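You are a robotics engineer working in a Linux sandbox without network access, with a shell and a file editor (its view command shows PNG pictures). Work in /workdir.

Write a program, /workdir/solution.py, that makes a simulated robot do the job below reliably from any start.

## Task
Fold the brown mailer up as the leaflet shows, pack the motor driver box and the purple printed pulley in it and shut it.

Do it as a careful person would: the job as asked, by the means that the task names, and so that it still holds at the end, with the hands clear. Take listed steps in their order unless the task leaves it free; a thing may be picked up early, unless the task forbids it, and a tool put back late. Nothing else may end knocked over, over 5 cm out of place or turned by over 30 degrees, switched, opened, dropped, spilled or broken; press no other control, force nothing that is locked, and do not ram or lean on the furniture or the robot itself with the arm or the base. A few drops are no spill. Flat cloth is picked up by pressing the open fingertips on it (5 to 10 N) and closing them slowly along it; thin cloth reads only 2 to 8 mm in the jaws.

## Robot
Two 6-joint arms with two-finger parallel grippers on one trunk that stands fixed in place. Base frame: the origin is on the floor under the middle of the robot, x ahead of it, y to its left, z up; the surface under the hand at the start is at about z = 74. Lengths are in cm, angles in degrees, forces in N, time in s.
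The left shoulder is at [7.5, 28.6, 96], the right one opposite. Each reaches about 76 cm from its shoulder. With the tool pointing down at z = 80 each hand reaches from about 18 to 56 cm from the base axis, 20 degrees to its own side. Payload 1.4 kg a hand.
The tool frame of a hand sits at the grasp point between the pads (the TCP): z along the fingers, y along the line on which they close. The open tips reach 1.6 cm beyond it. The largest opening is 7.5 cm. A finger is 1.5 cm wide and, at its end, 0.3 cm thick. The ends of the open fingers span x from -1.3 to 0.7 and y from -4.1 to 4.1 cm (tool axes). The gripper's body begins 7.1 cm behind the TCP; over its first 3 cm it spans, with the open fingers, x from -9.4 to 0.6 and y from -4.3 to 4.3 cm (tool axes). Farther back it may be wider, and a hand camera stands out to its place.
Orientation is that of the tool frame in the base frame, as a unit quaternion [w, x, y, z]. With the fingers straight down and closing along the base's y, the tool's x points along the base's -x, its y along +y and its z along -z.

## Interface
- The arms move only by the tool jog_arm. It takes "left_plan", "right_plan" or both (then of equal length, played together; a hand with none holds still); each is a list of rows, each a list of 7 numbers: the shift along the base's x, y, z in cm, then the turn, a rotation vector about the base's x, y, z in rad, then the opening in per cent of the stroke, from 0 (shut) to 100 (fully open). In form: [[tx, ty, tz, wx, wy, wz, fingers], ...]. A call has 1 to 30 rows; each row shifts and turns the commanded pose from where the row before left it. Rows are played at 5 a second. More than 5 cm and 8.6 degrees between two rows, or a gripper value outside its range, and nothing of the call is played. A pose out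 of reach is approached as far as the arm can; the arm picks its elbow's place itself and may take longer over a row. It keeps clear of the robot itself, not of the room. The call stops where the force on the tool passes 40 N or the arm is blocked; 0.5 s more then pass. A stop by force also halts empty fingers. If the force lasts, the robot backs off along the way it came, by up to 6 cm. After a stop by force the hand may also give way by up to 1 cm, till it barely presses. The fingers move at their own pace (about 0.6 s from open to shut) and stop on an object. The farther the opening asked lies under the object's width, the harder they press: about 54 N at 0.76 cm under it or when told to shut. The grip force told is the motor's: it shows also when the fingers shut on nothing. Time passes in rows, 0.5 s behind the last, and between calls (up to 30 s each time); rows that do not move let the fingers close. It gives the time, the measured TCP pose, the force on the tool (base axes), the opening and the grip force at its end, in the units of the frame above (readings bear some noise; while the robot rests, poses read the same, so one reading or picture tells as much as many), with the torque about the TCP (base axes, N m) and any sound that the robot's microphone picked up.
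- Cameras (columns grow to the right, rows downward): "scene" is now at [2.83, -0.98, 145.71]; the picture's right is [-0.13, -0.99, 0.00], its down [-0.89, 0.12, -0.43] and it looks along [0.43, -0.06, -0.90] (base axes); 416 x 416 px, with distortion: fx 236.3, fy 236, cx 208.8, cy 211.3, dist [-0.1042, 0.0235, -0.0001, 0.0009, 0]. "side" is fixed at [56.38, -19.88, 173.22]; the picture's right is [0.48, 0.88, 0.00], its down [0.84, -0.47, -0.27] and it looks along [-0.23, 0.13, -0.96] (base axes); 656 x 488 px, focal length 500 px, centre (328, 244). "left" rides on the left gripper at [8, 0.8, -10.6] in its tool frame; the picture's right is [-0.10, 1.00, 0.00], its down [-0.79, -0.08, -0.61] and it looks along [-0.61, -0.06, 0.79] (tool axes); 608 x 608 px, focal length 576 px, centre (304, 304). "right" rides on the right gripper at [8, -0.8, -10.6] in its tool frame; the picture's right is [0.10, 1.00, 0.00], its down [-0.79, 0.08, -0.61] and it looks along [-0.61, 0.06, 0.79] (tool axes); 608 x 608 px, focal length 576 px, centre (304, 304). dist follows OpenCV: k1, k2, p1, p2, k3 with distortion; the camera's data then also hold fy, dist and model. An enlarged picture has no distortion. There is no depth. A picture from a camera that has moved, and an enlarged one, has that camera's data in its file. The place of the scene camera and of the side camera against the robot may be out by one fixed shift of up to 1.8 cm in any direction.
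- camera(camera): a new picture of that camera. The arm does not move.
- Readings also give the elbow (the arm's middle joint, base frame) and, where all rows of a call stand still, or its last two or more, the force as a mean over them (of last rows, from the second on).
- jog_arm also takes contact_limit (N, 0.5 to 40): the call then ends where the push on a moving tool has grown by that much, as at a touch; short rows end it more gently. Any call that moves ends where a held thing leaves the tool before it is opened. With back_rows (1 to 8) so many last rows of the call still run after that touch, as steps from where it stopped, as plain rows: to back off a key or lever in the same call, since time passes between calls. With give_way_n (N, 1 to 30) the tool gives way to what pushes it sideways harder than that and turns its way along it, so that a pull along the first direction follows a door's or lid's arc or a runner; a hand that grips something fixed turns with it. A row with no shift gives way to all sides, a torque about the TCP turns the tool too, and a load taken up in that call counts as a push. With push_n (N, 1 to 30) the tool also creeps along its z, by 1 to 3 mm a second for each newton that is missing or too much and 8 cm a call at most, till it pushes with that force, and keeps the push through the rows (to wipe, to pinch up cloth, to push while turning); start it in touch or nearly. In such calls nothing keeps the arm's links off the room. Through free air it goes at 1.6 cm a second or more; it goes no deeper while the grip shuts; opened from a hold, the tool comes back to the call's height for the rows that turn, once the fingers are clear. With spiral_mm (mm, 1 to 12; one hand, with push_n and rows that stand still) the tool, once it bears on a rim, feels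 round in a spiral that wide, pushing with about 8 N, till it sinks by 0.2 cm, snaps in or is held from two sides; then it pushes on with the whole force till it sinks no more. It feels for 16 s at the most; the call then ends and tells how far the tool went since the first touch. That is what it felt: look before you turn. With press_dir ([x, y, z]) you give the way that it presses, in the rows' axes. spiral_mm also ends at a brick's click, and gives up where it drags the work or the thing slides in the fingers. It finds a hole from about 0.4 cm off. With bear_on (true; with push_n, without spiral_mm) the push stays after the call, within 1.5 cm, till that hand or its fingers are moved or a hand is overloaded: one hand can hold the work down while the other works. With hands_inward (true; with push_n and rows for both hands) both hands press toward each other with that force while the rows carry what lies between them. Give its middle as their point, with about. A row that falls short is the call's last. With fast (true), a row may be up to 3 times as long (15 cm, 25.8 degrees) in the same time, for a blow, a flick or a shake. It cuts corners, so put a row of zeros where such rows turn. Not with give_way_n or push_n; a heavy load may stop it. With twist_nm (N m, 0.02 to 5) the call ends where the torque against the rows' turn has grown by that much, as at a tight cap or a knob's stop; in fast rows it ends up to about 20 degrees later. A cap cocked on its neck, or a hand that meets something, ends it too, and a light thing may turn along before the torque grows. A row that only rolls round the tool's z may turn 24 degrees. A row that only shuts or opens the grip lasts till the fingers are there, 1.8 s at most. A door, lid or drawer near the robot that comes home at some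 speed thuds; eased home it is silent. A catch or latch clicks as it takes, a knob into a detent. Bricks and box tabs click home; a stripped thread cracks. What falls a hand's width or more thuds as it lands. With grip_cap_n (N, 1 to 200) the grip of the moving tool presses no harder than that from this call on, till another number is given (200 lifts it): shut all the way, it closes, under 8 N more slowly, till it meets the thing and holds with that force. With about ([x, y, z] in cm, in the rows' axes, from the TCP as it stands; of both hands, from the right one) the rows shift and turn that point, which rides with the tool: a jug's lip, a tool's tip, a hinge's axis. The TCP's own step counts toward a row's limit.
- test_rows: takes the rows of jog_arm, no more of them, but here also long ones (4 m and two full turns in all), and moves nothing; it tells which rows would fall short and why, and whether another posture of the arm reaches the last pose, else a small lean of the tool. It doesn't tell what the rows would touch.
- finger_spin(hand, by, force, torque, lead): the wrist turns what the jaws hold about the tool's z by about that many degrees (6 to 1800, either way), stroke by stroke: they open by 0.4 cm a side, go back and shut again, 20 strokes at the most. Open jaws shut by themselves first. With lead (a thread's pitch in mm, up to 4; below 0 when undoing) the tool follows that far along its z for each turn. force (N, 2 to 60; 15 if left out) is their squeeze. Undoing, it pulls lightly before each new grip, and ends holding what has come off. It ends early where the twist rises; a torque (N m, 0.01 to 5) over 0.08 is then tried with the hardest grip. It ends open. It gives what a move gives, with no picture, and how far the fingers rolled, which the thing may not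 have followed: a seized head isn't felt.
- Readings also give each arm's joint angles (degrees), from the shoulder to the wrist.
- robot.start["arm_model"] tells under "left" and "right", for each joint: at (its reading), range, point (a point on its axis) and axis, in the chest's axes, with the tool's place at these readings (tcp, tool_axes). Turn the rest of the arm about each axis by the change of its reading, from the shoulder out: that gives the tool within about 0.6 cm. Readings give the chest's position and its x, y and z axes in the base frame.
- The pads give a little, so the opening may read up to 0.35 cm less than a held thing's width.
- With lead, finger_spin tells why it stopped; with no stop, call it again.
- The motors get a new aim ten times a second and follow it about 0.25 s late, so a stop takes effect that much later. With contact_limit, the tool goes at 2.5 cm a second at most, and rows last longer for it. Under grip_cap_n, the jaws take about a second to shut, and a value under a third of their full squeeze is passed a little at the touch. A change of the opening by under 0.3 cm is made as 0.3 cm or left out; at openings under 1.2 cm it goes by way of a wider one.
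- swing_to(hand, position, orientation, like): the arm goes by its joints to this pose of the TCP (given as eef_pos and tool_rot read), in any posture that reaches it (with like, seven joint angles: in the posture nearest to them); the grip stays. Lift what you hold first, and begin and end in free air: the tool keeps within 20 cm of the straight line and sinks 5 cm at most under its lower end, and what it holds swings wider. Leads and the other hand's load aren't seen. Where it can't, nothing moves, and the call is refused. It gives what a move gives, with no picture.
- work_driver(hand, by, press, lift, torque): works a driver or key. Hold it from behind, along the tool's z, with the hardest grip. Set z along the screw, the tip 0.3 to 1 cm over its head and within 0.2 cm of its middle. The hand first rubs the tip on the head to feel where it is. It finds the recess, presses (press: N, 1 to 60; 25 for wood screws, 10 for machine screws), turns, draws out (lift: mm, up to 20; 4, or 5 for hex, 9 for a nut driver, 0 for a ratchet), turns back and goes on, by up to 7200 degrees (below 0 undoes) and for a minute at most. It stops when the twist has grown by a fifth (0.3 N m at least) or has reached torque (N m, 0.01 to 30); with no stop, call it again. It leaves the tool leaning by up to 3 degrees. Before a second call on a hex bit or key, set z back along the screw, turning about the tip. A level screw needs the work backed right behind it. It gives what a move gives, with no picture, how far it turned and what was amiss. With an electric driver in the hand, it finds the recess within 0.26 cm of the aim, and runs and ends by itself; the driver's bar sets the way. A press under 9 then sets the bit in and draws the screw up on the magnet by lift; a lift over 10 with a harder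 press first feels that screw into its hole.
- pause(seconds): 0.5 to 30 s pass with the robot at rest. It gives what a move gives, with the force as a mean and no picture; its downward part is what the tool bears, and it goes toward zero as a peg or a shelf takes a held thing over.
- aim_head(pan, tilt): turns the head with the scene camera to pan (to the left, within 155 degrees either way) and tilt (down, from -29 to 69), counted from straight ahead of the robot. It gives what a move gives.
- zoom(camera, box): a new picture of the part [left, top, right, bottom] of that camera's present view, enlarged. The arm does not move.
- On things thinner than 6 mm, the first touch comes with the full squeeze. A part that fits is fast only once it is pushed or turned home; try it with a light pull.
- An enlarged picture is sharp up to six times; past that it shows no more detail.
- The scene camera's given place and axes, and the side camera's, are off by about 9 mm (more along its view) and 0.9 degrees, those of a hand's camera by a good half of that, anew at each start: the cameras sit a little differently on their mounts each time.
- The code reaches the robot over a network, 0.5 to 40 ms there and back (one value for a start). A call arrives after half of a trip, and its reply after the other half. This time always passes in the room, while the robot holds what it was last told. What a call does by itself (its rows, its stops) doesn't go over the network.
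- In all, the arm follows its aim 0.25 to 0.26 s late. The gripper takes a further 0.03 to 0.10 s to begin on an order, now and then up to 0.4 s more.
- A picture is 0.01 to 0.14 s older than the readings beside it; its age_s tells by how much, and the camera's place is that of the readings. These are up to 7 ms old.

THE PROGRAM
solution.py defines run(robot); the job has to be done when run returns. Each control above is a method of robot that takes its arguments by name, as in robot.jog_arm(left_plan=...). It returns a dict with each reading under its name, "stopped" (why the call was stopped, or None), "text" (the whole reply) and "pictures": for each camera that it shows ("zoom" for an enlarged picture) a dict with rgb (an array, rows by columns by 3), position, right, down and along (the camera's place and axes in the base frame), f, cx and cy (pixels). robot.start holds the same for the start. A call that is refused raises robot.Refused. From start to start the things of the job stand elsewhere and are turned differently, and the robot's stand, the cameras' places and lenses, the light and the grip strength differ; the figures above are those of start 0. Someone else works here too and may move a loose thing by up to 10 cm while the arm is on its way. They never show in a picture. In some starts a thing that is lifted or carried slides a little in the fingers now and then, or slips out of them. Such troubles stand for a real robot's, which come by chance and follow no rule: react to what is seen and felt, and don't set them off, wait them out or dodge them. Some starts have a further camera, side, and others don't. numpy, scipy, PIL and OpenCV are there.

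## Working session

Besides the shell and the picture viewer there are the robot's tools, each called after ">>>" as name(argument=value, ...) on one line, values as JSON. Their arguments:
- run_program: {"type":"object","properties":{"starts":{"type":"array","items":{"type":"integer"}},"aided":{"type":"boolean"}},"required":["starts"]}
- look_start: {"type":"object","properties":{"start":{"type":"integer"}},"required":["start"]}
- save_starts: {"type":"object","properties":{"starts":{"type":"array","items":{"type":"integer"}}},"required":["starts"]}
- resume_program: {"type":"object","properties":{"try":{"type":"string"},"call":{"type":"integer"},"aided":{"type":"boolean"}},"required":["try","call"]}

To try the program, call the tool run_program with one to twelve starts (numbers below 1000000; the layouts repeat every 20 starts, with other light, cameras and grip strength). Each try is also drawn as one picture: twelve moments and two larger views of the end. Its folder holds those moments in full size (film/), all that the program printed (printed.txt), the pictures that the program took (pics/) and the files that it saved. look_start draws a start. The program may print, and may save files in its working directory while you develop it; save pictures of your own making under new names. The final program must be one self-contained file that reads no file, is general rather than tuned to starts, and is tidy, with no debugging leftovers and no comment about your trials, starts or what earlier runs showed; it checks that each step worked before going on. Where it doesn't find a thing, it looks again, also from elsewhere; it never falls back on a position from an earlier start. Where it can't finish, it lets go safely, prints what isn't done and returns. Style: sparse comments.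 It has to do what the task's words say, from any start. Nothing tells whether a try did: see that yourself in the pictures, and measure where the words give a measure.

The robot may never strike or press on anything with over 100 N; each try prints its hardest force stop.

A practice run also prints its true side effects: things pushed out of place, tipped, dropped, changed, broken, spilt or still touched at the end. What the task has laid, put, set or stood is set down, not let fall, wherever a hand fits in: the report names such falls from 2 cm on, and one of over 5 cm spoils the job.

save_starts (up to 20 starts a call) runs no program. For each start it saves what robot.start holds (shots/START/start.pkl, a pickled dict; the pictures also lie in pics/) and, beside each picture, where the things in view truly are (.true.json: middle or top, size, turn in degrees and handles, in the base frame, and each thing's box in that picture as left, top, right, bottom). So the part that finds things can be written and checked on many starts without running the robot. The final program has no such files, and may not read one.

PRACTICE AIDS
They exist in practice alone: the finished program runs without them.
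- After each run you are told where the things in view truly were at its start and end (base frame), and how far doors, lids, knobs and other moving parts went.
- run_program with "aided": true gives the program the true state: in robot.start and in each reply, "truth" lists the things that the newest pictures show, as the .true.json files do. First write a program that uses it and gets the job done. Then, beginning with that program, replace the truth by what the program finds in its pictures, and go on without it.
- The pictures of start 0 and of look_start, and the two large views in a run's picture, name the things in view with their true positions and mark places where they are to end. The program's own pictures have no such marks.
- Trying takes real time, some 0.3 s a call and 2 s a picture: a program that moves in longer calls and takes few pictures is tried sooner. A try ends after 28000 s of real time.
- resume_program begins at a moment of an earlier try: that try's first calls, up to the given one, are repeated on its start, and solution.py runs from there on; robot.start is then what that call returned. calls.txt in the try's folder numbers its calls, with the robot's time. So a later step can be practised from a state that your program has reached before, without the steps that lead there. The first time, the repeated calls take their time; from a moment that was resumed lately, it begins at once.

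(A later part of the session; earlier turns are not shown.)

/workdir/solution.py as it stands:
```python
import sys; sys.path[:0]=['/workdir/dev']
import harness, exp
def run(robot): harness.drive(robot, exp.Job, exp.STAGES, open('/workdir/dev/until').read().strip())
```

```bash
cd /workdir/dev && echo 0 > botch && python3 build.py && cp ../final.py ../solution.py && cat ../src/core.py
```

```text
lines 1868 longest 147 unused ['run']
twice []
import copy
import re
from collections import namedtuple

import cv2
import numpy as np
from scipy.optimize import least_squares
from scipy.spatial.transform import Rotation

LEFT, RIGHT = 1, -1
NAME = {LEFT: "left", RIGHT: "right"}
X, Y, Z = np.eye(3)
MIRROR = np.diag([1.0, -1.0, 1.0])
OPEN = 7.5
TABLE = 74.0
STIFFNESS = np.array([80.0, 75, 80, 15, 11, 11])
LOWEST, HIGHEST = np.array([(-148, -88, 14, -88, 2, -118), (173, 118, 175, 88, 178, 118)])

Pose = namedtuple("Pose", "p R gap")


class Failed(Exception):
    pass


def vec(*a):
    return np.array(a, float)


def rot(axis, degrees):
    return cv2.Rodrigues(axis * np.radians(degrees))[0]


def turn_between(a, b):
    return Rotation.from_matrix(b @ a.T).as_rotvec()


def cos(degrees):
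    return np.cos(np.radians(degrees))


def sin(degrees):
    return np.sin(np.radians(degrees))


def tool(heading=0, tilt=0, pitch=0):
    """Fingers down, their slanted side toward `heading`; the wrist leans to the +y finger (tilt) and to the camera (pitch)."""
    return rot(Z, heading) @ rot(X, -tilt) @ rot(Y, -pitch) @ np.diag([-1.0, 1.0, -1.0])


def blend(a, b, t):
    R = Rotation.from_rotvec(turn_between(a.R, b.R) * t).as_matrix() @ a.R
    return Pose(a.p + (b.p - a.p) * t, R, a.gap + (b.gap - a.gap) * t)


def rows_between(a, b, step, turn):
    return max(np.linalg.norm(b.p - a.p) / step, np.degrees(np.linalg.norm(turn_between(a.R, b.R))) / turn)


def shifted(pose, by):
    return pose._replace(p=pose.p + by)


def carried(pose, frame):
    return Pose(frame.p + frame.R @ pose.p, frame.R @ pose.R, pose.gap)


def relative(pose, frame):
    return Pose(frame.R.T @ (pose.p - frame.p), frame.R.T @ pose.R, pose.gap)


def mirrored(pose):
    return Pose(MIRROR @ pose.p, MIRROR @ pose.R @ MIRROR, pose.gap)


def joints(side, pose):
    """The joint angles that reach a pose (as the right arm's), and how far it lies beyond the arm's length."""
    p, R, _ = mirrored(pose) if side == LEFT else pose
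    w = p - R @ vec(4.42, 0, 16.63) - vec(6, -30, 96)
    q1 = np.degrees(np.arctan2(w[1], w[0]))
    R1 = rot(Z, q1)
    z = R1.T @ R[:, 2]
    b = np.degrees(np.arctan2(z[0], z[2])) % 360
    q5 = 90 - np.degrees(np.arcsin(z[1]))
    w = R1.T @ w - vec(2 + 7.4 * sin(b), 0, 7.4 * cos(b))
    upper, fore = 26.4, np.hypot(24.5, 6)
    c = (w @ w - upper ** 2 - fore ** 2) / (2 * upper * fore)
    e = np.arccos(np.clip(c, -1, 1))
    q2 = np.degrees(np.arctan2(w[0], w[2]) - np.arctan2(fore * np.sin(e), upper + fore * np.cos(e)))
    q3 = np.degrees(e + np.arctan2(6, 24.5))
    M = (R1 @ rot(Y, b) @ rot(X, q5 - 90)).T @ R
    return vec(q1, q2, q3, b - q2 - q3, q5, np.degrees(np.arctan2(M[1, 0], M[0, 0]))), max(abs(c) - 1, 0)


def joint_room(side, pose):
    """Degrees left to the nearest joint limit at this pose; negative where it is out of reach."""
    q, beyond = joints(side, pose)
    return min((q - LOWEST).min(), (HIGHEST - q).min()) - 100 * beyond


def stand_room(side, pose):
    """Centimetres left between the hand and the robot's stand."""
    balls = np.array([(9, 0.8 * side, -11.4, 3.2), (0, pose.gap / 2, 1.6, 2.5), (0, -pose.gap / 2, 1.6, 2.5), (-4.4, 0, -16.6, 4)]
                     + [(x, y, z, 5.7) for x in (-6.5, -2.1) for y in (-2.8, 2.8) for z in (-7.1, -10)])
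    off = (balls[:, :3] @ pose.R.T + pose.p)[:, ::2] - (14.9, 84.8)
    return (np.linalg.norm(np.maximum(off, 0), axis=1) + np.minimum(off.max(1), 0) - balls[:, 3]).min()


def chain(q):
    """The right arm at these angles: the tool's pose, and each joint's place and axis."""
    R, p, places, axes = np.eye(3), vec(6, -30, 96), [], []
    for angle, axis, link in zip(q - vec(0, 0, 0, 0, 90, 0), (Z, Y, Y, Y, X, Z),
                                 ((2, 0, 0), (0, 0, 26.4), (-6, 0, 24.5), (0, 0, 7.4), (0, 0, 0), (4.42, 0, 16.63))):
        places.append(p)
        axes.append(R @ axis)
        R = R @ rot(axis, angle)
        p = p + R @ vec(*link)
    return Pose(p, R, 0.0), np.array(places), np.array(axes)


def eased(side, pose):
    """The pose, turned about the fingertips as far as the wrist's limits ask."""
    for _ in range(8):
        q = joints(side, pose)[0]
        excess = np.clip(np.clip(q, LOWEST, HIGHEST) - q, -10, 10)[3:]
        if np.abs(excess).max() < 0.1:
            break
        turn = rot(excess @ chain(q)[2][3:] @ (-MIRROR if side == LEFT else np.eye(3)), 0.6)
        pose = Pose(pose.p + 1.6 * (pose.R - turn @ pose.R)[:, 2], turn @ pose.R, pose.gap)
    return pose


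def arm_shapes(side, pose):
    """An arm at this pose of its tool, as rounded convex parts: (corners, radius)."""
    at, axes = (a @ (MIRROR if side == LEFT else np.eye(3)) for a in chain(joints(side, pose)[0])[1:])
    half = pose.gap / 2
    hand = [([(x, s * (half + y), z) for z, back, thick in ((1.6, -0.6, 0.3), (-7.1, -8.4, 2.1)) for x in (back, 0.65) for y in (0, thick)], 0.1)
            for s in NAME]
    hand += [([(x, y, z) for x in (-8.9, 0.1) for y in (-4.2, 4.2) for z in (-7.6, -10)], 0.7), ([(-4.4, 0, -10), (-4.4, 0, -17)], 3.8),
             ([(9, 0.8 * side, -11.4)], 2.2), ([(9, 0.8 * side, -13), (-1, 0, -13)], 1.2)]
    return ([(np.array(corners) @ pose.R.T + pose.p, radius) for corners, radius in hand]
            + [(at[i:i + 2], radius) for i, radius in ((1, 4.5), (2, 4.5), (3, 3.8))] + [(at[4] - np.outer((0, 6), axes[4]), 3.8)])


def weight_torques(q):
    hand, at, axes = chain(q)
    masses = vec(0, 1.3, 1.0, 0.45, 0.4, 0.7)
    centres = np.array([at[0], *(at[1:4] + at[2:5]) / 2, at[4] + hand.R @ vec(0, 0, 4), at[4] + hand.R @ vec(3, 0, 9)])
    return vec(*(np.cross(centres[j:] - at[j], -0.0981 * masses[j:, None] * Z).sum(0) @ axes[j] for j in range(6)))


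def pushing(side, pose, force):
    """The aim at which the soft joints make the fingertips, standing at `pose`, push with this force."""
    hand, at, axes = chain(q := joints(side, pose)[0])
    force = MIRROR @ force if side == LEFT else force
    torques = np.einsum("ij,ij->i", np.cross(hand.p + 1.6 * hand.R[:, 2] - at, force), axes) / 100
    bent = chain(q + np.degrees(torques / STIFFNESS))[0]
    if side == LEFT:
        hand, bent = mirrored(hand), mirrored(bent)
    return Pose(pose.p + bent.p - hand.p, bent.R @ hand.R.T @ pose.R, pose.gap)


class ArmError:
    """How a hand's true pose differs from its reading: the joints' offsets, their sag, and the world frame's own error."""

    def __init__(self, side, offsets=np.zeros(6), sag=np.zeros(6), frame=np.zeros(4)):
        self.side, self.offsets, self.sag, self.frame = side, offsets, sag, frame

    def true(self, reading, q=None, torques=None):
        q = joints(self.side, reading)[0] if q is None else q
        torques = weight_torques(q) if torques is None else torques
        plain, bent = chain(q)[0], chain(q + self.offsets + self.sag * torques)[0]
        if self.side == LEFT:
            plain, bent = mirrored(plain), mirrored(bent)
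        G = rot(Z, self.frame[3])
        p = G @ (reading.p + bent.p - plain.p - 35 * X) + 35 * X + self.frame[:3]
        return Pose(p, G @ bent.R @ plain.R.T @ reading.R, reading.gap)

    def reading(self, pose):
        guess = pose
        for _ in range(3):
            got = self.true(guess)
            guess = Pose(guess.p + pose.p - got.p, pose.R @ got.R.T @ guess.R, pose.gap)
        return guess


class Place:
    """A frame on the table: u ahead, v to the left. Poses are written for the left hand and mirrored for the right."""

    def __init__(self, x, y, yaw):
        self.origin, self.yaw, self.R = vec(x, y, TABLE), yaw, rot(Z, yaw)

    def point(self, u, v, z=0.0):
        return self.origin + self.R @ vec(u, v, z)

    def local(self, p):
        return self.R.T @ (p - self.origin)

    def pose(self, side, at, R, gap=0.0, ref=(0, 0, 1.6), force=None):
        """The pose that puts the tool's point `ref` at `at`, pushing with `force`."""
        pose = Pose(vec(*at) - R @ vec(*ref), R, gap)
        p, R, _ = mirrored(pose) if side == RIGHT else pose
        pose = Pose(self.origin + self.R @ p, self.R @ R, gap)
        return pose if force is None else pushing(side, pose, self.R @ (vec(*force) * vec(1, side, 1)))


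class Arms:
    """Moves the hands in true poses; `sent` is the same aim as the motors count it."""

    def __init__(self, robot):
        self.robot, self.now, self.clicks = robot, robot.start, 0
        self.sent = {side: self.reading(side) for side in NAME}
        self.set_errors({side: ArmError(side) for side in NAME})

    def set_errors(self, errors):
        self.error = errors
        self.aim = {side: errors[side].true(self.sent[side]) for side in NAME}

    def reading(self, side):
        w, x, y, z = self.now[NAME[side] + "_tool_rot"]
        R = Rotation.from_quat([x, y, z, w]).as_matrix()
        return Pose(vec(*self.now[NAME[side] + "_eef_pos"]), R, self.now[NAME[side] + "_width"])

    def read(self, side):
        return self.error[side].true(self.reading(side))

    def lag(self, side):
        return self.read(side).p - self.aim[side].p

    def move(self, goals, step=4.0, turn=7.5, rest=0, hitches=20, **options):
        """Takes each hand through its poses, past snaps out of its grip and slight lacks of reach; False if it can't."""
        goals = {side: [g] if isinstance(g, Pose) else list(g) for side, g in goals.items()}
        paths = {side: [self.aim[side]] for side in goals}
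        for k in range(max(map(len, goals.values()))):
            legs = {side: (paths[side][-1], g[min(k, len(g) - 1)]) for side, g in goals.items()}
            n = max(1, int(np.ceil(max(rows_between(a, b, step, turn) for a, b in legs.values()) - 1e-6)))
            for side, (a, b) in legs.items():
                paths[side] += [blend(a, b, i / n) for i in range(1, n + 1)]
        paths = {side: path[1:] + [path[-1]] * rest for side, path in paths.items()}
        for i in range(0, len(next(iter(paths.values()))), 30):
            before = dict(self.aim)
            short_row = self.play({side: path[i:i + 30] for side, path in paths.items()}, options)
            if self.now["stopped"]:
                snapped = re.search(r"row (\d+).*held thing left", self.now["stopped"])
                remaining = snapped and {**before, **{side: path[i + int(snapped[1]) - 1:] for side, path in paths.items()}}
            elif short_row:
                near = all(rows_between(self.aim[side], path[i + short_row - 1], 3, 10) < 1 for side, path in paths.items())
                remaining = near and {side: path[i + short_row:] or self.aim[side] for side, path in paths.items()}
            else:
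                continue
            return bool(remaining and hitches) and self.move(remaining, hitches=hitches - 1, **options)
        return True

    def play(self, paths, options):
        """Sends one call and notes where the motors aim after it; gives the row that fell short, if one did."""
        sent = {side: [self.sent[side]] for side in paths}
        for side, path in paths.items():
            for pose in path:
                last, pose = sent[side][-1], eased(side, self.error[side].reading(pose))
                sent[side].append(blend(last, pose, 1 / max(rows_between(last, pose, 4.9, 8.5), 1))._replace(gap=pose.gap))
        plans = {NAME[side] + "_plan": [[*map(float, b.p - a.p), *map(float, turn_between(a.R, b.R)),
                                         float(np.clip(100 * b.gap / OPEN, 0, 100))] for a, b in zip(path, path[1:])]
                 for side, path in sent.items()}
        self.now = self.robot.jog_arm(**plans, **options)
        self.clicks += "".join(re.findall("heard:.*", self.now["text"])).count("click")
        lacks = {side: re.search(NAME[side] + r" hand out of reach.*row (\d+).*short by ([\d.]+) cm and ([\d.]+)", self.now["text"])
                 for side in paths}
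        row = max(int(lack[1]) if lack else 0 for lack in lacks.values())
        for side, path in paths.items():
            self.aim[side], self.sent[side] = path[row - 1], sent[side][row or -1]
            if lacks[side]:
                last, asked = sent[side][row - 1:row + 1]
                share = (float(lacks[side][2]) / 4.9 + float(lacks[side][3]) / 8.5) / (rows_between(last, asked, 4.9, np.inf)
                                                                                       + rows_between(last, asked, np.inf, 8.5) + 1e-6)
                self.assume(side, blend(asked, last, min(share, 1)))
        if self.now["stopped"]:
            self.start_afresh()
        return row

    def assume(self, side, sent):
        self.sent[side] = sent._replace(gap=self.sent[side].gap)
        self.aim[side] = self.error[side].true(self.sent[side])

    def start_afresh(self):
        """After a stop the motors aim at where the hands are."""
        for side in NAME:
            self.assume(side, self.reading(side))

    def swing(self, side, pose):
        """Goes to a pose by the joints, into the posture that the arm had at the start."""
        p, R, _ = self.error[side].reading(pose)
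        self.now = self.robot.swing_to(hand=NAME[side], position=p.tolist(), orientation=np.roll(Rotation.from_matrix(R).as_quat(), 1).tolist(),
                                       like=list(self.robot.start[NAME[side] + "_joint angles"]))
        self.start_afresh()

    def grip(self, side, gap, rest=2, **options):
        return self.move({side: self.aim[side]._replace(gap=gap)}, rest=rest, **options)

    def travel(self, goals, height=12.0):
        """Up, across and down to each pose."""
        paths = {}
        for side, goal in goals.items():
            z, here = max(TABLE + height, goal.p[2]), self.aim[side]
            paths[side] = [here._replace(p=vec(*here.p[:2], max(here.p[2], z))), goal._replace(p=vec(*goal.p[:2], z)), goal]
        return self.move(paths, step=4.4)
```

>>> run_program(starts=[220,221,222,223,224,225,226,227,228,229])

```text
start 220: the program ran to its end; ended at 544 s after 380 calls; force stops 0; side effects: none; picture: runs/110_start220/film.png
truly, at the start (base frame, cm): brown mailer middle [30.0, -4.5, 74.1], turned -104.0 degrees; motor driver box middle [47.5, 23.6, 74.9], turned 25.0 degrees; brown mailer inside top [30.4, -4.6, 74.3], turned -104.0 degrees; purple printed pulley middle [46.8, -41.5, 74.8], turned -176.0 degrees; napkin middle [54.6, 38.8, 76.2], its own corners [[44.9, 40.8, 75.0], [49.1, 30.5, 74.1], [51.6, 31.9, 74.1], [65.3, 48.3, 74.1]], 23% lying open; brown mailer right inner wall middle [25.4, -22.7, 74.1], turned to 0.0 degrees (shut 90.0, open 0.0); brown mailer left inner wall middle [34.6, 13.8, 74.1], turned to 0.0 degrees (shut 90.0, open 0.0); brown mailer right wall top middle [26.2, -19.6, 74.1], turned to 0.0 degrees (shut 90.0, open 0.0); teal t-shirt middle [56.9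, -57.0, 77.5], its own corners (two of the hem, then the upper outer ends) [[48.8, -56.6, 74.2], [56.4, -54.7, 74.1], [58.5, -66.9, 74.1], [50.8, -49.7, 74.3]], the middle of its top edge [66.1, -62.3, 74.2], 17% lying open; brown mailer left wall top middle [33.8, 10.6, 74.1], turned to 0.0 degrees (shut 90.0, open 0.0); brown mailer right outer wall middle [27.0, -16.4, 74.1], turned to -0.0 degrees (shut 90.0, open 0.0); brown mailer right back ear middle [35.2, -17.5, 74.1], turned to 0.0 degrees (shut 90.0, open 0.0); brown mailer left front ear middle [24.8, 8.5, 74.1], turned to -0.0 degrees (shut 90.0, open 0.0); brown mailer left outer wall middle [33.0, 7.4, 74.1], turned to -0.0 degrees (shut 90.0, open 0.0)
truly, at the end (base frame, cm): brown mailer middle [34.4, -0.3, 74.1], turned -89.0 degrees; motor driver box middle [34.9, 3.6, 75.2], turned 0.0 degrees; brown mailer inside top [34.8, -0.3, 74.3], turned -89.0 degrees; purple printed pulley middle [34.9, -3.4, 75.1], turned -161.0 degrees; napkin middle [54.6, 38.8, 76.2], its own corners [[44.9, 40.8, 75.0], [49.1, 30.5, 74.1], [51.6, 31.9, 74.1], [65.3, 48.3, 74.1]], 23% lying open; brown mailer right wall top middle [34.5, -9.3, 80.1], turned to 80.6 degrees (shut 90.0, open 0.0); brown mailer left wall top middle [34.3, 8.8, 80.1], turned to 81.0 degrees (shut 90.0, open 0.0); brown mailer right front ear middle [31.4, -9.3, 77.0], turned to 89.5 degrees (shut 90.0, open 0.0); brown mailer right outer wall middle [34.5, -9.6, 77.1], turned to 89.6 degrees (shut 90.0, open 0.0); brown mailer left front ear middle [31.2, 8.7, 77.0], turned to 89.5 degrees (shut 90.0, open 0.0); brown mailer left outer wall middle [34.3, 9.1, 77.1], turned to 89.6 degrees (shut 90.0, open 0.0); brown mailer right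 inner wall middle [34.5, -8.9, 77.3], turned to 98.6 degrees (shut 90.0, open 0.0); brown mailer right lid wing middle [34.6, -8.5, 77.7], turned to 89.4 degrees (shut 90.0, open 0.0); brown mailer left inner wall middle [34.3, 8.4, 77.3], turned to 98.2 degrees (shut 90.0, open 0.0); brown mailer right back ear middle [37.5, -9.2, 76.9], turned to 89.5 degrees (shut 90.0, open 0.0); brown mailer left lid wing middle [34.4, 8.0, 77.7], turned to 89.0 degrees (shut 90.0, open 0.0)
truly, parts that move: brown mailer right inner wall turns from 90 (shut) to 0 (open) degrees: 0 at the start, 0 to 110.9 on the way, 98.6 at the end; brown mailer left inner wall turns from 90 (shut) to 0 (open) degrees: 0 at the start, 0 to 109.9 on the way, 98.2 at the end; brown mailer right wall top turns from 90 (shut) to 0 (open) degrees: 0 at the start, 0 to 99.2 on the way, 80.6 at the end; brown mailer left wall top turns from 90 (shut) to 0 (open) degrees: 0 at the start, -0.1 to 99.5 on the way, 81 at the end; brown mailer right outer wall turns from 90 (shut) to 0 (open) degrees: -0 at the start, -0.6 to 90.4 on the way, 89.6 at the end; brown mailer right back ear turns from 90 (shut) to 0 (open) degrees: 0 at the start, -42.1 to 158.9 on the way, 89.5 at the end; brown mailer left front ear turns from 90 (shut) to 0 (open) degrees: -0 at the start, -0 to 161.8 on the way, 89.5 at the end; brown mailer left outer wall turns from 90 (shut) to 0 (open) degrees: -0 at the start, -0 to 90.4 on the way, 89.6 at the end
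The mailer is folded, packed and shut.

start 221: the program ran to its end; ended at 566 s after 395 calls; force stops 0; side effects: none; picture: runs/110_start221/film.png
truly, at the start (base frame, cm): brown mailer middle [33.2, 3.5, 74.1], turned -108.0 degrees; motor driver box middle [44.3, 35.8, 74.9], turned -89.0 degrees; brown mailer inside top [33.6, 3.4, 74.3], turned -108.0 degrees; purple printed pulley middle [50.7, -26.0, 74.8], turned -170.0 degrees; brown mailer right outer wall middle [29.4, -8.2, 74.1], turned to -0.0 degrees (shut 90.0, open 0.0); brown mailer right wall top middle [28.4, -11.3, 74.1], turned to 0.0 degrees (shut 90.0, open 0.0); brown mailer right back ear middle [37.5, -9.8, 74.1], turned to 0.0 degrees (shut 90.0, open 0.0); brown mailer right inner wall middle [27.4, -14.4, 74.1], turned to 0.0 degrees (shut 90.0, open 0.0); brown mailer right front ear middle [21.9, -4.8, 74.1], turned to -0.0 degrees (shut 90.0, open 0.0); brown mailer back wall middle [41.2, 0.9, 74.1], turned to -0.0 degrees (shut 90.0, open 0.0); brown mailer right lid wing middle [45.8, -11.5, 74.1], turned to 0.0 degrees (shut 90.0, open 0.0); brown mailer front wall middle [25.3, 6.1, 74.1], turned to 0.0 degrees (shut 90.0, open 0.0); brown mailer lid middle [48.9, -1.6, 74.1], turned to -0.0 degrees (shut 90.0, open 0.0); brown mailer left back ear middle [44.5, 11.8, 74.1], turned to 0.0 degrees (shut 90.0, open 0.0); brown mailer tuck flap middle [56.4, -4.0, 74.1], turned to -0.0 degrees (shut 90.0, open 0.0); brown mailer left outer wall middle [37.0, 15.2, 74.1], turned to -0.0 degrees (shut 90.0, open 0.0)
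truly, at the end (base frame, cm): brown mailer middle [35.3, 0.9, 74.1], turned -90.0 degrees; motor driver box middle [36.3, 4.4, 75.2], turned 179.0 degrees; brown mailer inside top [35.7, 0.9, 74.3], turned -90.0 degrees; purple printed pulley middle [36.1, -2.8, 75.1], turned -171.0 degrees; brown mailer left wall top middle [35.3, 9.9, 80.1], turned to 79.5 degrees (shut 90.0, open 0.0); brown mailer right wall top middle [35.3, -8.1, 80.1], turned to 79.6 degrees (shut 90.0, open 0.0); brown mailer left front ear middle [32.2, 9.9, 77.0], turned to 89.5 degrees (shut 90.0, open 0.0); brown mailer left outer wall middle [35.3, 10.3, 77.1], turned to 89.6 degrees (shut 90.0, open 0.0); brown mailer right front ear middle [32.2, -8.1, 77.0], turned to 89.5 degrees (shut 90.0, open 0.0); brown mailer left inner wall middle [35.3, 9.5, 77.3], turned to 99.7 degrees (shut 90.0, open 0.0); brown mailer right outer wall middle [35.3, -8.4, 77.1], turned to 89.6 degrees (shut 90.0, open 0.0); brown mailer left lid wing middle [35.4, 9.1, 77.7], turned to 89.0 degrees (shut 90.0, open 0.0); brown mailer right inner wall middle [35.3, -7.7, 77.3], turned to 99.6 degrees (shut 90.0, open 0.0); brown mailer left back ear middle [38.2, 9.9, 76.9], turned to 89.5 degrees (shut 90.0, open 0.0); brown mailer right lid wing middle [35.4, -7.3, 77.7], turned to 89.0 degrees (shut 90.0, open 0.0); brown mailer right back ear middle [38.3, -8.1, 76.9], turned to 89.5 degrees (shut 90.0, open 0.0)
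truly, parts that move: brown mailer right outer wall turns from 90 (shut) to 0 (open) degrees: -0 at the start, -0 to 90.4 on the way, 89.6 at the end; brown mailer right wall top turns from 90 (shut) to 0 (open) degrees: 0 at the start, -0.1 to 99.4 on the way, 79.6 at the end; brown mailer right back ear turns from 90 (shut) to 0 (open) degrees: 0 at the start, -47.8 to 147.5 on the way, 89.5 at the end; brown mailer right inner wall turns from 90 (shut) to 0 (open) degrees: 0 at the start, 0 to 111.2 on the way, 99.6 at the end; brown mailer right front ear turns from 90 (shut) to 0 (open) degrees: -0 at the start, -0 to 165.9 on the way, 89.5 at the end; brown mailer back wall turns from 90 (shut) to 0 (open) degrees: -0 at the start, -0 to 155 on the way, 91.2 at the end; brown mailer right lid wing turns from 90 (shut) to 0 (open) degrees: 0 at the start, -0.5 to 165 on the way, 89 at the end; brown mailer front wall turns from 90 (shut) to 0 (open) degrees: 0 at the start, 0 to 89.5 on the way, 89.2 at the end
The mailer is folded, packed and shut.

start 222: the program ran to its end; ended at 565 s after 389 calls; force stops 0; side effects: none; picture: runs/110_start222/film.png
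truly, at the start (base frame, cm): brown mailer middle [35.9, -9.9, 74.1], turned -90.0 degrees; motor driver box middle [43.6, 28.6, 74.9], turned 94.0 degrees; brown mailer inside top [36.3, -9.9, 74.3], turned -90.0 degrees; purple printed pulley middle [47.7, -35.5, 74.8], turned 162.0 degrees; brown mailer right front ear middle [27.7, -21.2, 74.1], turned to -0.0 degrees (shut 90.0, open 0.0); brown mailer front wall middle [27.6, -9.9, 74.1], turned to 0.0 degrees (shut 90.0, open 0.0); brown mailer left inner wall middle [36.0, 8.9, 74.1], turned to 0.0 degrees (shut 90.0, open 0.0); brown mailer left wall top middle [36.0, 5.7, 74.1], turned to 0.0 degrees (shut 90.0, open 0.0); brown mailer right outer wall middle [35.9, -22.2, 74.1], turned to -0.0 degrees (shut 90.0, open 0.0); brown mailer left outer wall middle [36.0, 2.4, 74.1], turned to -0.0 degrees (shut 90.0, open 0.0); brown mailer left front ear middle [27.8, 1.5, 74.1], turned to -0.0 degrees (shut 90.0, open 0.0); brown mailer right wall top middle [35.9, -25.5, 74.1], turned to 0.0 degrees (shut 90.0, open 0.0); brown mailer right inner wall middle [35.9, -28.7, 74.1], turned to 0.0 degrees (shut 90.0, open 0.0); brown mailer right back ear middle [44.1, -21.3, 74.1], turned to 0.0 degrees (shut 90.0, open 0.0); brown mailer left back ear middle [44.2, 1.4, 74.1], turned to 0.0 degrees (shut 90.0, open 0.0); brown mailer back wall middle [44.3, -9.9, 74.1], turned to -0.0 degrees (shut 90.0, open 0.0)
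truly, at the end (base frame, cm): brown mailer middle [32.6, 0.6, 74.1], turned -95.0 degrees; motor driver box middle [33.4, 4.9, 75.2], turned 174.0 degrees; brown mailer inside top [33.0, 0.6, 74.3], turned -95.0 degrees; purple printed pulley middle [32.7, -2.6, 75.1], turned 170.0 degrees; brown mailer right wall top middle [31.7, -8.4, 80.1], turned to 80.7 degrees (shut 90.0, open 0.0); brown mailer left wall top middle [33.4, 9.6, 80.1], turned to 79.5 degrees (shut 90.0, open 0.0); brown mailer right outer wall middle [31.7, -8.7, 77.1], turned to 89.6 degrees (shut 90.0, open 0.0); brown mailer left front ear middle [30.3, 9.8, 77.0], turned to 89.5 degrees (shut 90.0, open 0.0); brown mailer right front ear middle [28.7, -8.1, 77.0], turned to 89.5 degrees (shut 90.0, open 0.0); brown mailer right inner wall middle [31.8, -8.0, 77.3], turned to 98.5 degrees (shut 90.0, open 0.0); brown mailer right lid wing middle [31.9, -7.6, 77.7], turned to 89.7 degrees (shut 90.0, open 0.0); brown mailer left outer wall middle [33.4, 9.9, 77.1], turned to 89.6 degrees (shut 90.0, open 0.0); brown mailer left inner wall middle [33.4, 9.2, 77.3], turned to 99.7 degrees (shut 90.0, open 0.0); brown mailer left lid wing middle [33.4, 8.8, 77.7], turned to 89.0 degrees (shut 90.0, open 0.0); brown mailer left back ear middle [36.3, 9.3, 76.9], turned to 89.5 degrees (shut 90.0, open 0.0); napkin middle [59.6, 43.8, 76.2], its own corners [[49.9, 45.8, 75.0], [54.1, 35.5, 74.1], [56.6, 37.0, 74.1], [70.3, 53.4, 74.1]], 23% lying open
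truly, parts that move: brown mailer right front ear turns from 90 (shut) to 0 (open) degrees: -0 at the start, -0 to 163.9 on the way, 89.5 at the end; brown mailer front wall turns from 90 (shut) to 0 (open) degrees: 0 at the start, 0 to 89.9 on the way, 89.3 at the end; brown mailer left inner wall turns from 90 (shut) to 0 (open) degrees: 0 at the start, 0 to 115.9 on the way, 99.7 at the end; brown mailer left wall top turns from 90 (shut) to 0 (open) degrees: 0 at the start, -0.2 to 99.6 on the way, 79.5 at the end; brown mailer right outer wall turns from 90 (shut) to 0 (open) degrees: -0 at the start, -0.4 to 90.4 on the way, 89.6 at the end; brown mailer left outer wall turns from 90 (shut) to 0 (open) degrees: -0 at the start, -0 to 90.4 on the way, 89.6 at the end; brown mailer left front ear turns from 90 (shut) to 0 (open) degrees: -0 at the start, -0 to 163.1 on the way, 89.5 at the end; brown mailer right wall top turns from 90 (shut) to 0 (open) degrees: 0 at the start, 0 to 99.3 on the way, 80.7 at the end
The mailer is folded, packed and shut.

start 223: the program ran to its end; ended at 565 s after 393 calls; force stops 0; side effects: none; picture: runs/110_start223/film.png
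truly, at the start (base frame, cm): brown mailer middle [30.6, 7.0, 74.1], turned -103.0 degrees; motor driver box middle [47.5, 45.5, 74.9], turned 92.0 degrees; brown mailer inside top [31.0, 6.9, 74.3], turned -103.0 degrees; purple printed pulley middle [45.7, -17.6, 74.8], turned 167.0 degrees; brown mailer left wall top middle [34.2, 22.2, 74.1], turned to 0.0 degrees (shut 90.0, open 0.0); brown mailer left outer wall middle [33.4, 19.0, 74.1], turned to -0.0 degrees (shut 90.0, open 0.0); brown mailer left inner wall middle [34.9, 25.3, 74.1], turned to 0.0 degrees (shut 90.0, open 0.0); brown mailer left front ear middle [25.2, 20.0, 74.1], turned to -0.0 degrees (shut 90.0, open 0.0); brown mailer left back ear middle [41.2, 16.2, 74.1], turned to 0.0 degrees (shut 90.0, open 0.0); brown mailer front wall middle [22.5, 8.9, 74.1], turned to 0.0 degrees (shut 90.0, open 0.0); teal t-shirt middle [56.9, -37.0, 77.5], its own corners (two of the hem, then the upper outer ends) [[48.8, -36.6, 74.2], [56.4, -34.7, 74.1], [58.5, -46.9, 74.1], [50.8, -29.7, 74.3]], the middle of its top edge [66.1, -42.3, 74.2], 17% lying open; brown mailer back wall middle [38.7, 5.1, 74.1], turned to -0.0 degrees (shut 90.0, open 0.0); brown mailer left lid wing middle [49.1, 13.3, 74.1], turned to 0.0 degrees (shut 90.0, open 0.0); brown mailer lid middle [46.7, 3.2, 74.1], turned to -0.0 degrees (shut 90.0, open 0.0); brown mailer right outer wall middle [27.7, -4.9, 74.1], turned to -0.0 degrees (shut 90.0, open 0.0); brown mailer right front ear middle [20.0, -2.1, 74.1], turned to -0.0 degrees (shut 90.0, open 0.0)
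truly, at the end (base frame, cm): brown mailer middle [33.6, 0.3, 74.1], turned -90.0 degrees; motor driver box middle [34.5, 3.7, 75.2], turned 1.0 degrees; brown mailer inside top [34.0, 0.3, 74.3], turned -90.0 degrees; purple printed pulley middle [34.4, -3.4, 75.1], turned 150.0 degrees; teal t-shirt middle [56.9, -37.0, 77.5], its own corners (two of the hem, then the upper outer ends) [[48.8, -36.6, 74.2], [56.4, -34.7, 74.1], [58.5, -46.9, 74.1], [50.8, -29.7, 74.3]], the middle of its top edge [66.1, -42.3, 74.2], 17% lying open; brown mailer right wall top middle [33.6, -8.8, 80.1], turned to 79.8 degrees (shut 90.0, open 0.0); brown mailer left wall top middle [33.6, 9.3, 80.1], turned to 79.9 degrees (shut 90.0, open 0.0); brown mailer right front ear middle [30.6, -8.8, 77.0], turned to 89.5 degrees (shut 90.0, open 0.0); brown mailer right outer wall middle [33.7, -9.1, 77.1], turned to 89.6 degrees (shut 90.0, open 0.0); brown mailer left front ear middle [30.5, 9.3, 77.0], turned to 89.5 degrees (shut 90.0, open 0.0); brown mailer left outer wall middle [33.6, 9.6, 77.1], turned to 89.6 degrees (shut 90.0, open 0.0); brown mailer right inner wall middle [33.6, -8.4, 77.3], turned to 99.4 degrees (shut 90.0, open 0.0); brown mailer right lid wing middle [33.7, -8.0, 77.7], turned to 89.0 degrees (shut 90.0, open 0.0); brown mailer left inner wall middle [33.6, 8.9, 77.3], turned to 99.3 degrees (shut 90.0, open 0.0); brown mailer left lid wing middle [33.7, 8.5, 77.7], turned to 89.0 degrees (shut 90.0, open 0.0); brown mailer right back ear middle [36.6, -8.7, 76.9], turned to 89.5 degrees (shut 90.0, open 0.0)
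truly, parts that move: brown mailer left wall top turns from 90 (shut) to 0 (open) degrees: 0 at the start, 0 to 99.2 on the way, 79.9 at the end; brown mailer left outer wall turns from 90 (shut) to 0 (open) degrees: -0 at the start, -0.5 to 90.4 on the way, 89.6 at the end; brown mailer left inner wall turns from 90 (shut) to 0 (open) degrees: 0 at the start, 0 to 111.6 on the way, 99.3 at the end; brown mailer left front ear turns from 90 (shut) to 0 (open) degrees: -0 at the start, -0 to 164 on the way, 89.5 at the end; brown mailer left back ear turns from 90 (shut) to 0 (open) degrees: 0 at the start, -52.4 to 157.5 on the way, 89.5 at the end; brown mailer front wall turns from 90 (shut) to 0 (open) degrees: 0 at the start, 0 to 90.1 on the way, 89.3 at the end; brown mailer back wall turns from 90 (shut) to 0 (open) degrees: -0 at the start, -0 to 156.5 on the way, 91.1 at the end; brown mailer left lid wing turns from 90 (shut) to 0 (open) degrees: 0 at the start, -18.3 to 165.3 on the way, 89 at the end
The mailer is folded, packed and shut.

start 224: the program ran to its end; ended at 561 s after 391 calls; force stops 0; side effects: none; picture: runs/110_start224/film.png
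truly, at the start (base frame, cm): brown mailer middle [24.8, 11.4, 74.1], turned -95.0 degrees; motor driver box middle [37.4, 36.1, 74.9], turned 121.0 degrees; brown mailer inside top [25.2, 11.4, 74.3], turned -95.0 degrees; purple printed pulley middle [40.3, -22.5, 74.8], turned 138.0 degrees; brown mailer left back ear middle [34.0, 22.0, 74.1], turned to 0.0 degrees (shut 90.0, open 0.0); brown mailer left inner wall middle [26.5, 30.1, 74.1], turned to 0.0 degrees (shut 90.0, open 0.0); brown mailer left wall top middle [26.2, 26.9, 74.1], turned to 0.0 degrees (shut 90.0, open 0.0); brown mailer left outer wall middle [25.9, 23.7, 74.1], turned to -0.0 degrees (shut 90.0, open 0.0); brown mailer left lid wing middle [42.2, 20.2, 74.1], turned to 0.0 degrees (shut 90.0, open 0.0); brown mailer left front ear middle [17.6, 23.5, 74.1], turned to -0.0 degrees (shut 90.0, open 0.0); teal t-shirt middle [51.9, -42.0, 77.5], its own corners (two of the hem, then the upper outer ends) [[43.8, -41.6, 74.2], [51.4, -39.7, 74.1], [53.5, -51.9, 74.1], [45.8, -34.7, 74.3]], the middle of its top edge [61.1, -47.3, 74.2], 17% lying open; brown mailer back wall middle [33.1, 10.6, 74.1], turned to -0.0 degrees (shut 90.0, open 0.0); brown mailer lid middle [41.3, 9.9, 74.1], turned to -0.0 degrees (shut 90.0, open 0.0); brown mailer tuck flap middle [49.0, 9.2, 74.1], turned to -0.0 degrees (shut 90.0, open 0.0); brown mailer front wall middle [16.5, 12.1, 74.1], turned to 0.0 degrees (shut 90.0, open 0.0); napkin middle [49.6, 53.8, 76.2], its own corners [[39.9, 55.8, 75.0], [44.1, 45.5, 74.1], [46.6, 46.9, 74.1], [60.3, 63.3, 74.1]], 23% lying open
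truly, at the end (base frame, cm): brown mailer middle [33.9, 0.1, 74.1], turned -92.0 degrees; motor driver box middle [34.6, 3.7, 75.2], turned 179.0 degrees; brown mailer inside top [34.3, 0.1, 74.3], turned -92.0 degrees; purple printed pulley middle [33.9, -3.3, 75.1], turned 122.0 degrees; teal t-shirt middle [51.9, -42.0, 77.5], its own corners (two of the hem, then the upper outer ends) [[43.8, -41.6, 74.2], [51.4, -39.7, 74.1], [53.5, -51.9, 74.1], [45.8, -34.7, 74.3]], the middle of its top edge [61.1, -47.3, 74.2], 17% lying open; napkin middle [49.6, 53.8, 76.2], its own corners [[39.9, 55.8, 75.0], [44.1, 45.5, 74.1], [46.6, 46.9, 74.1], [60.3, 63.3, 74.1]], 23% lying open; brown mailer right wall top middle [33.6, -8.9, 80.1], turned to 79.8 degrees (shut 90.0, open 0.0); brown mailer left wall top middle [34.2, 9.1, 80.1], turned to 80.8 degrees (shut 90.0, open 0.0); brown mailer right front ear middle [30.6, -8.8, 77.0], turned to 89.5 degrees (shut 90.0, open 0.0); brown mailer right outer wall middle [33.6, -9.3, 77.1], turned to 89.6 degrees (shut 90.0, open 0.0); brown mailer left front ear middle [31.1, 9.2, 77.0], turned to 89.5 degrees (shut 90.0, open 0.0); brown mailer left outer wall middle [34.2, 9.4, 77.1], turned to 89.6 degrees (shut 90.0, open 0.0); brown mailer right inner wall middle [33.6, -8.6, 77.3], turned to 99.4 degrees (shut 90.0, open 0.0); brown mailer right lid wing middle [33.7, -8.1, 77.7], turned to 89.4 degrees (shut 90.0, open 0.0); brown mailer left inner wall middle [34.2, 8.7, 77.3], turned to 98.4 degrees (shut 90.0, open 0.0); brown mailer right back ear middle [36.6, -9.0, 76.9], turned to 89.5 degrees (shut 90.0, open 0.0)
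truly, parts that move: brown mailer left back ear turns from 90 (shut) to 0 (open) degrees: 0 at the start, -48.9 to 158.2 on the way, 89.5 at the end; brown mailer left inner wall turns from 90 (shut) to 0 (open) degrees: 0 at the start, 0 to 110.5 on the way, 98.4 at the end; brown mailer left wall top turns from 90 (shut) to 0 (open) degrees: 0 at the start, 0 to 99.3 on the way, 80.8 at the end; brown mailer left outer wall turns from 90 (shut) to 0 (open) degrees: -0 at the start, -0.5 to 90.4 on the way, 89.6 at the end; brown mailer left lid wing turns from 90 (shut) to 0 (open) degrees: 0 at the start, -18.4 to 167.2 on the way, 89 at the end; brown mailer left front ear turns from 90 (shut) to 0 (open) degrees: -0 at the start, -0 to 163.3 on the way, 89.5 at the end; brown mailer back wall turns from 90 (shut) to 0 (open) degrees: -0 at the start, -0 to 155.4 on the way, 91.2 at the end; brown mailer lid turns from 90 (shut) to 0 (open) degrees: -0 at the start, -1.9 to 91.3 on the way, 91.3 at the end
The mailer is folded, packed and shut.

start 225: the program ran to its end; ended at 579 s after 398 calls; force stops 0; side effects: none; picture: runs/110_start225/film.png
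truly, at the start (base frame, cm): brown mailer middle [35.8, 8.4, 74.1], turned -66.0 degrees; motor driver box middle [47.6, 39.5, 74.9], turned 67.0 degrees; brown mailer inside top [36.2, 8.5, 74.3], turned -66.0 degrees; purple printed pulley middle [51.0, -24.0, 74.8], turned 170.0 degrees; brown mailer left wall top middle [29.6, 22.6, 74.1], turned to 0.0 degrees (shut 90.0, open 0.0); brown mailer left inner wall middle [28.3, 25.6, 74.1], turned to 0.0 degrees (shut 90.0, open 0.0); brown mailer left outer wall middle [30.9, 19.6, 74.1], turned to -0.0 degrees (shut 90.0, open 0.0); brown mailer left back ear middle [38.8, 22.1, 74.1], turned to 0.0 degrees (shut 90.0, open 0.0); brown mailer left front ear middle [23.7, 15.5, 74.1], turned to -0.0 degrees (shut 90.0, open 0.0); teal t-shirt middle [61.9, -42.0, 77.5], its own corners (two of the hem, then the upper outer ends) [[53.8, -41.6, 74.2], [61.4, -39.7, 74.1], [63.5, -51.9, 74.1], [55.8, -34.7, 74.3]], the middle of its top edge [71.1, -47.3, 74.2], 17% lying open; brown mailer left lid wing middle [46.9, 24.5, 74.1], turned to 0.0 degrees (shut 90.0, open 0.0); brown mailer back wall middle [43.5, 11.7, 74.1], turned to -0.0 degrees (shut 90.0, open 0.0); brown mailer front wall middle [28.2, 5.0, 74.1], turned to 0.0 degrees (shut 90.0, open 0.0); brown mailer lid middle [51.0, 15.0, 74.1], turned to -0.0 degrees (shut 90.0, open 0.0); brown mailer tuck flap middle [58.1, 18.1, 74.1], turned to -0.0 degrees (shut 90.0, open 0.0); brown mailer right back ear middle [47.9, 1.3, 74.1], turned to 0.0 degrees (shut 90.0, open 0.0)
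truly, at the end (base frame, cm): brown mailer middle [34.6, 0.4, 74.1], turned -89.0 degrees; motor driver box middle [35.2, 4.0, 75.2], turned 1.0 degrees; brown mailer inside top [35.0, 0.4, 74.3], turned -89.0 degrees; purple printed pulley middle [35.3, -3.0, 75.1], turned 155.0 degrees; brown mailer right wall top middle [34.8, -8.6, 80.1], turned to 82.0 degrees (shut 90.0, open 0.0); brown mailer left wall top middle [34.4, 9.4, 80.1], turned to 80.9 degrees (shut 90.0, open 0.0); brown mailer right front ear middle [31.7, -8.7, 77.0], turned to 89.5 degrees (shut 90.0, open 0.0); brown mailer right outer wall middle [34.8, -8.9, 77.1], turned to 89.6 degrees (shut 90.0, open 0.0); brown mailer left front ear middle [31.4, 9.4, 77.0], turned to 89.5 degrees (shut 90.0, open 0.0); brown mailer left outer wall middle [34.4, 9.8, 77.1], turned to 89.6 degrees (shut 90.0, open 0.0); brown mailer right inner wall middle [34.8, -8.2, 77.2], turned to 97.3 degrees (shut 90.0, open 0.0); brown mailer right lid wing middle [34.8, -7.8, 77.7], turned to 90.0 degrees (shut 90.0, open 0.0); brown mailer left inner wall middle [34.4, 9.0, 77.3], turned to 98.3 degrees (shut 90.0, open 0.0); brown mailer right back ear middle [37.7, -8.5, 76.9], turned to 89.5 degrees (shut 90.0, open 0.0); brown mailer left lid wing middle [34.5, 8.6, 77.7], turned to 89.0 degrees (shut 90.0, open 0.0); brown mailer left back ear middle [37.4, 9.5, 76.9], turned to 89.5 degrees (shut 90.0, open 0.0)
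truly, parts that move: brown mailer left wall top turns from 90 (shut) to 0 (open) degrees: 0 at the start, 0 to 99.3 on the way, 80.9 at the end; brown mailer left inner wall turns from 90 (shut) to 0 (open) degrees: 0 at the start, 0 to 109.4 on the way, 98.3 at the end; brown mailer left outer wall turns from 90 (shut) to 0 (open) degrees: -0 at the start, -0.4 to 90.4 on the way, 89.6 at the end; brown mailer left back ear turns from 90 (shut) to 0 (open) degrees: 0 at the start, -50.3 to 156.1 on the way, 89.5 at the end; brown mailer left front ear turns from 90 (shut) to 0 (open) degrees: -0 at the start, -0 to 162.1 on the way, 89.5 at the end; brown mailer left lid wing turns from 90 (shut) to 0 (open) degrees: 0 at the start, -18.3 to 164.3 on the way, 89 at the end; brown mailer back wall turns from 90 (shut) to 0 (open) degrees: -0 at the start, -0 to 155.7 on the way, 91.3 at the end; brown mailer front wall turns from 90 (shut) to 0 (open) degrees: 0 at the start, 0 to 90.2 on the way, 89.2 at the end
The mailer is folded, packed and shut.

start 226: the program ran to its end; ended at 567 s after 390 calls; force stops 0; side effects: none; picture: runs/110_start226/film.png
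truly, at the start (base frame, cm): brown mailer middle [28.8, 10.2, 74.1], turned -84.0 degrees; motor driver box middle [44.9, 31.9, 74.9], turned -161.0 degrees; brown mailer inside top [29.2, 10.2, 74.3], turned -84.0 degrees; purple printed pulley middle [45.0, -22.1, 74.8], turned 141.0 degrees; brown mailer right wall top middle [30.5, -5.3, 74.1], turned to 0.0 degrees (shut 90.0, open 0.0); brown mailer right inner wall middle [30.9, -8.5, 74.1], turned to 0.0 degrees (shut 90.0, open 0.0); brown mailer right outer wall middle [30.1, -2.0, 74.1], turned to -0.0 degrees (shut 90.0, open 0.0); brown mailer right front ear middle [21.9, -2.0, 74.1], turned to -0.0 degrees (shut 90.0, open 0.0); brown mailer left back ear middle [35.7, 22.4, 74.1], turned to 0.0 degrees (shut 90.0, open 0.0); brown mailer left outer wall middle [27.4, 22.4, 74.1], turned to -0.0 degrees (shut 90.0, open 0.0); brown mailer right back ear middle [38.2, -0.2, 74.1], turned to 0.0 degrees (shut 90.0, open 0.0); brown mailer left wall top middle [27.0, 25.7, 74.1], turned to 0.0 degrees (shut 90.0, open 0.0); brown mailer left inner wall middle [26.7, 28.9, 74.1], turned to 0.0 degrees (shut 90.0, open 0.0); brown mailer front wall middle [20.5, 9.3, 74.1], turned to 0.0 degrees (shut 90.0, open 0.0); brown mailer left front ear middle [19.3, 20.6, 74.1], turned to -0.0 degrees (shut 90.0, open 0.0); brown mailer left lid wing middle [44.1, 22.3, 74.1], turned to 0.0 degrees (shut 90.0, open 0.0)
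truly, at the end (base frame, cm): brown mailer middle [33.5, 0.2, 74.1], turned -91.0 degrees; motor driver box middle [34.6, 3.9, 75.2], turned 177.0 degrees; purple printed pulley middle [33.7, -3.2, 75.1], turned 123.0 degrees; brown mailer right wall top middle [33.3, -8.9, 80.1], turned to 80.6 degrees (shut 90.0, open 0.0); teal t-shirt middle [56.9, -42.0, 77.5], its own corners (two of the hem, then the upper outer ends) [[48.8, -41.6, 74.2], [56.4, -39.7, 74.1], [58.5, -51.9, 74.1], [50.8, -34.7, 74.3]], the middle of its top edge [66.1, -47.3, 74.2], 17% lying open; brown mailer left wall top middle [33.6, 9.2, 80.1], turned to 80.2 degrees (shut 90.0, open 0.0); brown mailer right outer wall middle [33.3, -9.2, 77.1], turned to 89.6 degrees (shut 90.0, open 0.0); brown mailer right inner wall middle [33.3, -8.5, 77.3], turned to 98.6 degrees (shut 90.0, open 0.0); brown mailer left front ear middle [30.5, 9.2, 77.0], turned to 89.5 degrees (shut 90.0, open 0.0); brown mailer right lid wing middle [33.4, -8.1, 77.7], turned to 89.0 degrees (shut 90.0, open 0.0); brown mailer left outer wall middle [33.6, 9.5, 77.1], turned to 89.6 degrees (shut 90.0, open 0.0); brown mailer right back ear middle [36.3, -8.9, 76.9], turned to 89.5 degrees (shut 90.0, open 0.0); brown mailer left inner wall middle [33.6, 8.8, 77.3], turned to 99.0 degrees (shut 90.0, open 0.0); brown mailer left lid wing middle [33.7, 8.4, 77.7], turned to 89.0 degrees (shut 90.0, open 0.0); napkin middle [54.6, 53.8, 76.2], its own corners [[44.9, 55.8, 75.0], [49.1, 45.5, 74.1], [51.6, 46.9, 74.1], [65.3, 63.3, 74.1]], 23% lying open; brown mailer left back ear middle [36.6, 9.1, 76.9], turned to 89.5 degrees (shut 90.0, open 0.0)
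truly, parts that move: brown mailer right wall top turns from 90 (shut) to 0 (open) degrees: 0 at the start, -0.2 to 99.4 on the way, 80.6 at the end; brown mailer right inner wall turns from 90 (shut) to 0 (open) degrees: 0 at the start, 0 to 108 on the way, 98.6 at the end; brown mailer right outer wall turns from 90 (shut) to 0 (open) degrees: -0 at the start, -0 to 90.4 on the way, 89.6 at the end; brown mailer right front ear turns from 90 (shut) to 0 (open) degrees: -0 at the start, -0 to 163.7 on the way, 89.5 at the end; brown mailer left back ear turns from 90 (shut) to 0 (open) degrees: 0 at the start, -54.3 to 157.8 on the way, 89.5 at the end; brown mailer left outer wall turns from 90 (shut) to 0 (open) degrees: -0 at the start, -0.5 to 90.4 on the way, 89.6 at the end; brown mailer right back ear turns from 90 (shut) to 0 (open) degrees: 0 at the start, -54.3 to 151.5 on the way, 89.5 at the end; brown mailer left wall top turns from 90 (shut) to 0 (open) degrees: 0 at the start, 0 to 99.5 on the way, 80.2 at the end
The mailer is folded, packed and shut.

start 227: the program ran to its end; ended at 544 s after 387 calls; force stops 0; side effects: none; picture: runs/110_start227/film.png
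truly, at the start (base frame, cm): brown mailer middle [36.4, 7.1, 74.1], turned -90.0 degrees; motor driver box middle [51.8, 38.2, 74.9], turned -108.0 degrees; brown mailer inside top [36.8, 7.1, 74.3], turned -90.0 degrees; purple printed pulley middle [47.6, -22.8, 74.8], turned -163.0 degrees; teal t-shirt middle [61.9, -42.0, 77.5], its own corners (two of the hem, then the upper outer ends) [[53.8, -41.6, 74.2], [61.4, -39.7, 74.1], [63.5, -51.9, 74.1], [55.8, -34.7, 74.3]], the middle of its top edge [71.1, -47.3, 74.2], 17% lying open; brown mailer left inner wall middle [36.4, 25.9, 74.1], turned to 0.0 degrees (shut 90.0, open 0.0); brown mailer left wall top middle [36.4, 22.7, 74.1], turned to 0.0 degrees (shut 90.0, open 0.0); brown mailer left front ear middle [28.2, 18.5, 74.1], turned to -0.0 degrees (shut 90.0, open 0.0); brown mailer right inner wall middle [36.4, -11.7, 74.1], turned to 0.0 degrees (shut 90.0, open 0.0); brown mailer left outer wall middle [36.4, 19.4, 74.1], turned to -0.0 degrees (shut 90.0, open 0.0); napkin middle [59.6, 53.8, 76.2], its own corners [[49.9, 55.8, 75.0], [54.1, 45.5, 74.1], [56.6, 46.9, 74.1], [70.3, 63.3, 74.1]], 23% lying open; brown mailer right wall top middle [36.4, -8.5, 74.1], turned to 0.0 degrees (shut 90.0, open 0.0)
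truly, at the end (base frame, cm): brown mailer middle [34.1, 0.4, 74.1], turned -89.0 degrees; motor driver box middle [34.6, 3.9, 75.2], turned -179.0 degrees; brown mailer inside top [34.5, 0.5, 74.3], turned -89.0 degrees; purple printed pulley middle [34.5, -3.1, 75.1], turned -179.0 degrees; brown mailer right wall top middle [34.2, -8.6, 80.1], turned to 80.8 degrees (shut 90.0, open 0.0); brown mailer left wall top middle [34.0, 9.5, 80.1], turned to 79.6 degrees (shut 90.0, open 0.0); brown mailer right front ear middle [31.2, -8.6, 77.0], turned to 89.5 degrees (shut 90.0, open 0.0); brown mailer right outer wall middle [34.2, -8.9, 77.1], turned to 89.6 degrees (shut 90.0, open 0.0); brown mailer left front ear middle [30.9, 9.4, 77.0], turned to 89.5 degrees (shut 90.0, open 0.0); brown mailer left outer wall middle [34.0, 9.8, 77.1], turned to 89.6 degrees (shut 90.0, open 0.0); brown mailer right inner wall middle [34.2, -8.2, 77.3], turned to 98.4 degrees (shut 90.0, open 0.0); brown mailer left inner wall middle [34.0, 9.1, 77.3], turned to 99.6 degrees (shut 90.0, open 0.0); brown mailer right lid wing middle [34.3, -7.8, 77.7], turned to 89.0 degrees (shut 90.0, open 0.0); brown mailer left lid wing middle [34.1, 8.6, 77.7], turned to 90.2 degrees (shut 90.0, open 0.0); brown mailer right back ear middle [37.2, -8.5, 76.9], turned to 89.5 degrees (shut 90.0, open 0.0); brown mailer left back ear middle [37.0, 9.5, 76.9], turned to 89.5 degrees (shut 90.0, open 0.0)
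truly, parts that move: brown mailer left inner wall turns from 90 (shut) to 0 (open) degrees: 0 at the start, 0 to 110.3 on the way, 99.6 at the end; brown mailer left wall top turns from 90 (shut) to 0 (open) degrees: 0 at the start, 0 to 99.3 on the way, 79.6 at the end; brown mailer left front ear turns from 90 (shut) to 0 (open) degrees: -0 at the start, -0 to 162.8 on the way, 89.5 at the end; brown mailer right inner wall turns from 90 (shut) to 0 (open) degrees: 0 at the start, 0 to 110.2 on the way, 98.4 at the end; brown mailer left outer wall turns from 90 (shut) to 0 (open) degrees: -0 at the start, -0.4 to 90.4 on the way, 89.6 at the end; brown mailer right wall top turns from 90 (shut) to 0 (open) degrees: 0 at the start, -0.2 to 99.5 on the way, 80.8 at the end; brown mailer left back ear turns from 90 (shut) to 0 (open) degrees: 0 at the start, -51 to 157.5 on the way, 89.5 at the end; brown mailer front wall turns from 90 (shut) to 0 (open) degrees: 0 at the start, 0 to 90.3 on the way, 89.3 at the end
The mailer is folded, packed and shut.

start 228: the program ran to its end; ended at 571 s after 402 calls; force stops 0; side effects: none; picture: runs/110_start228/film.png
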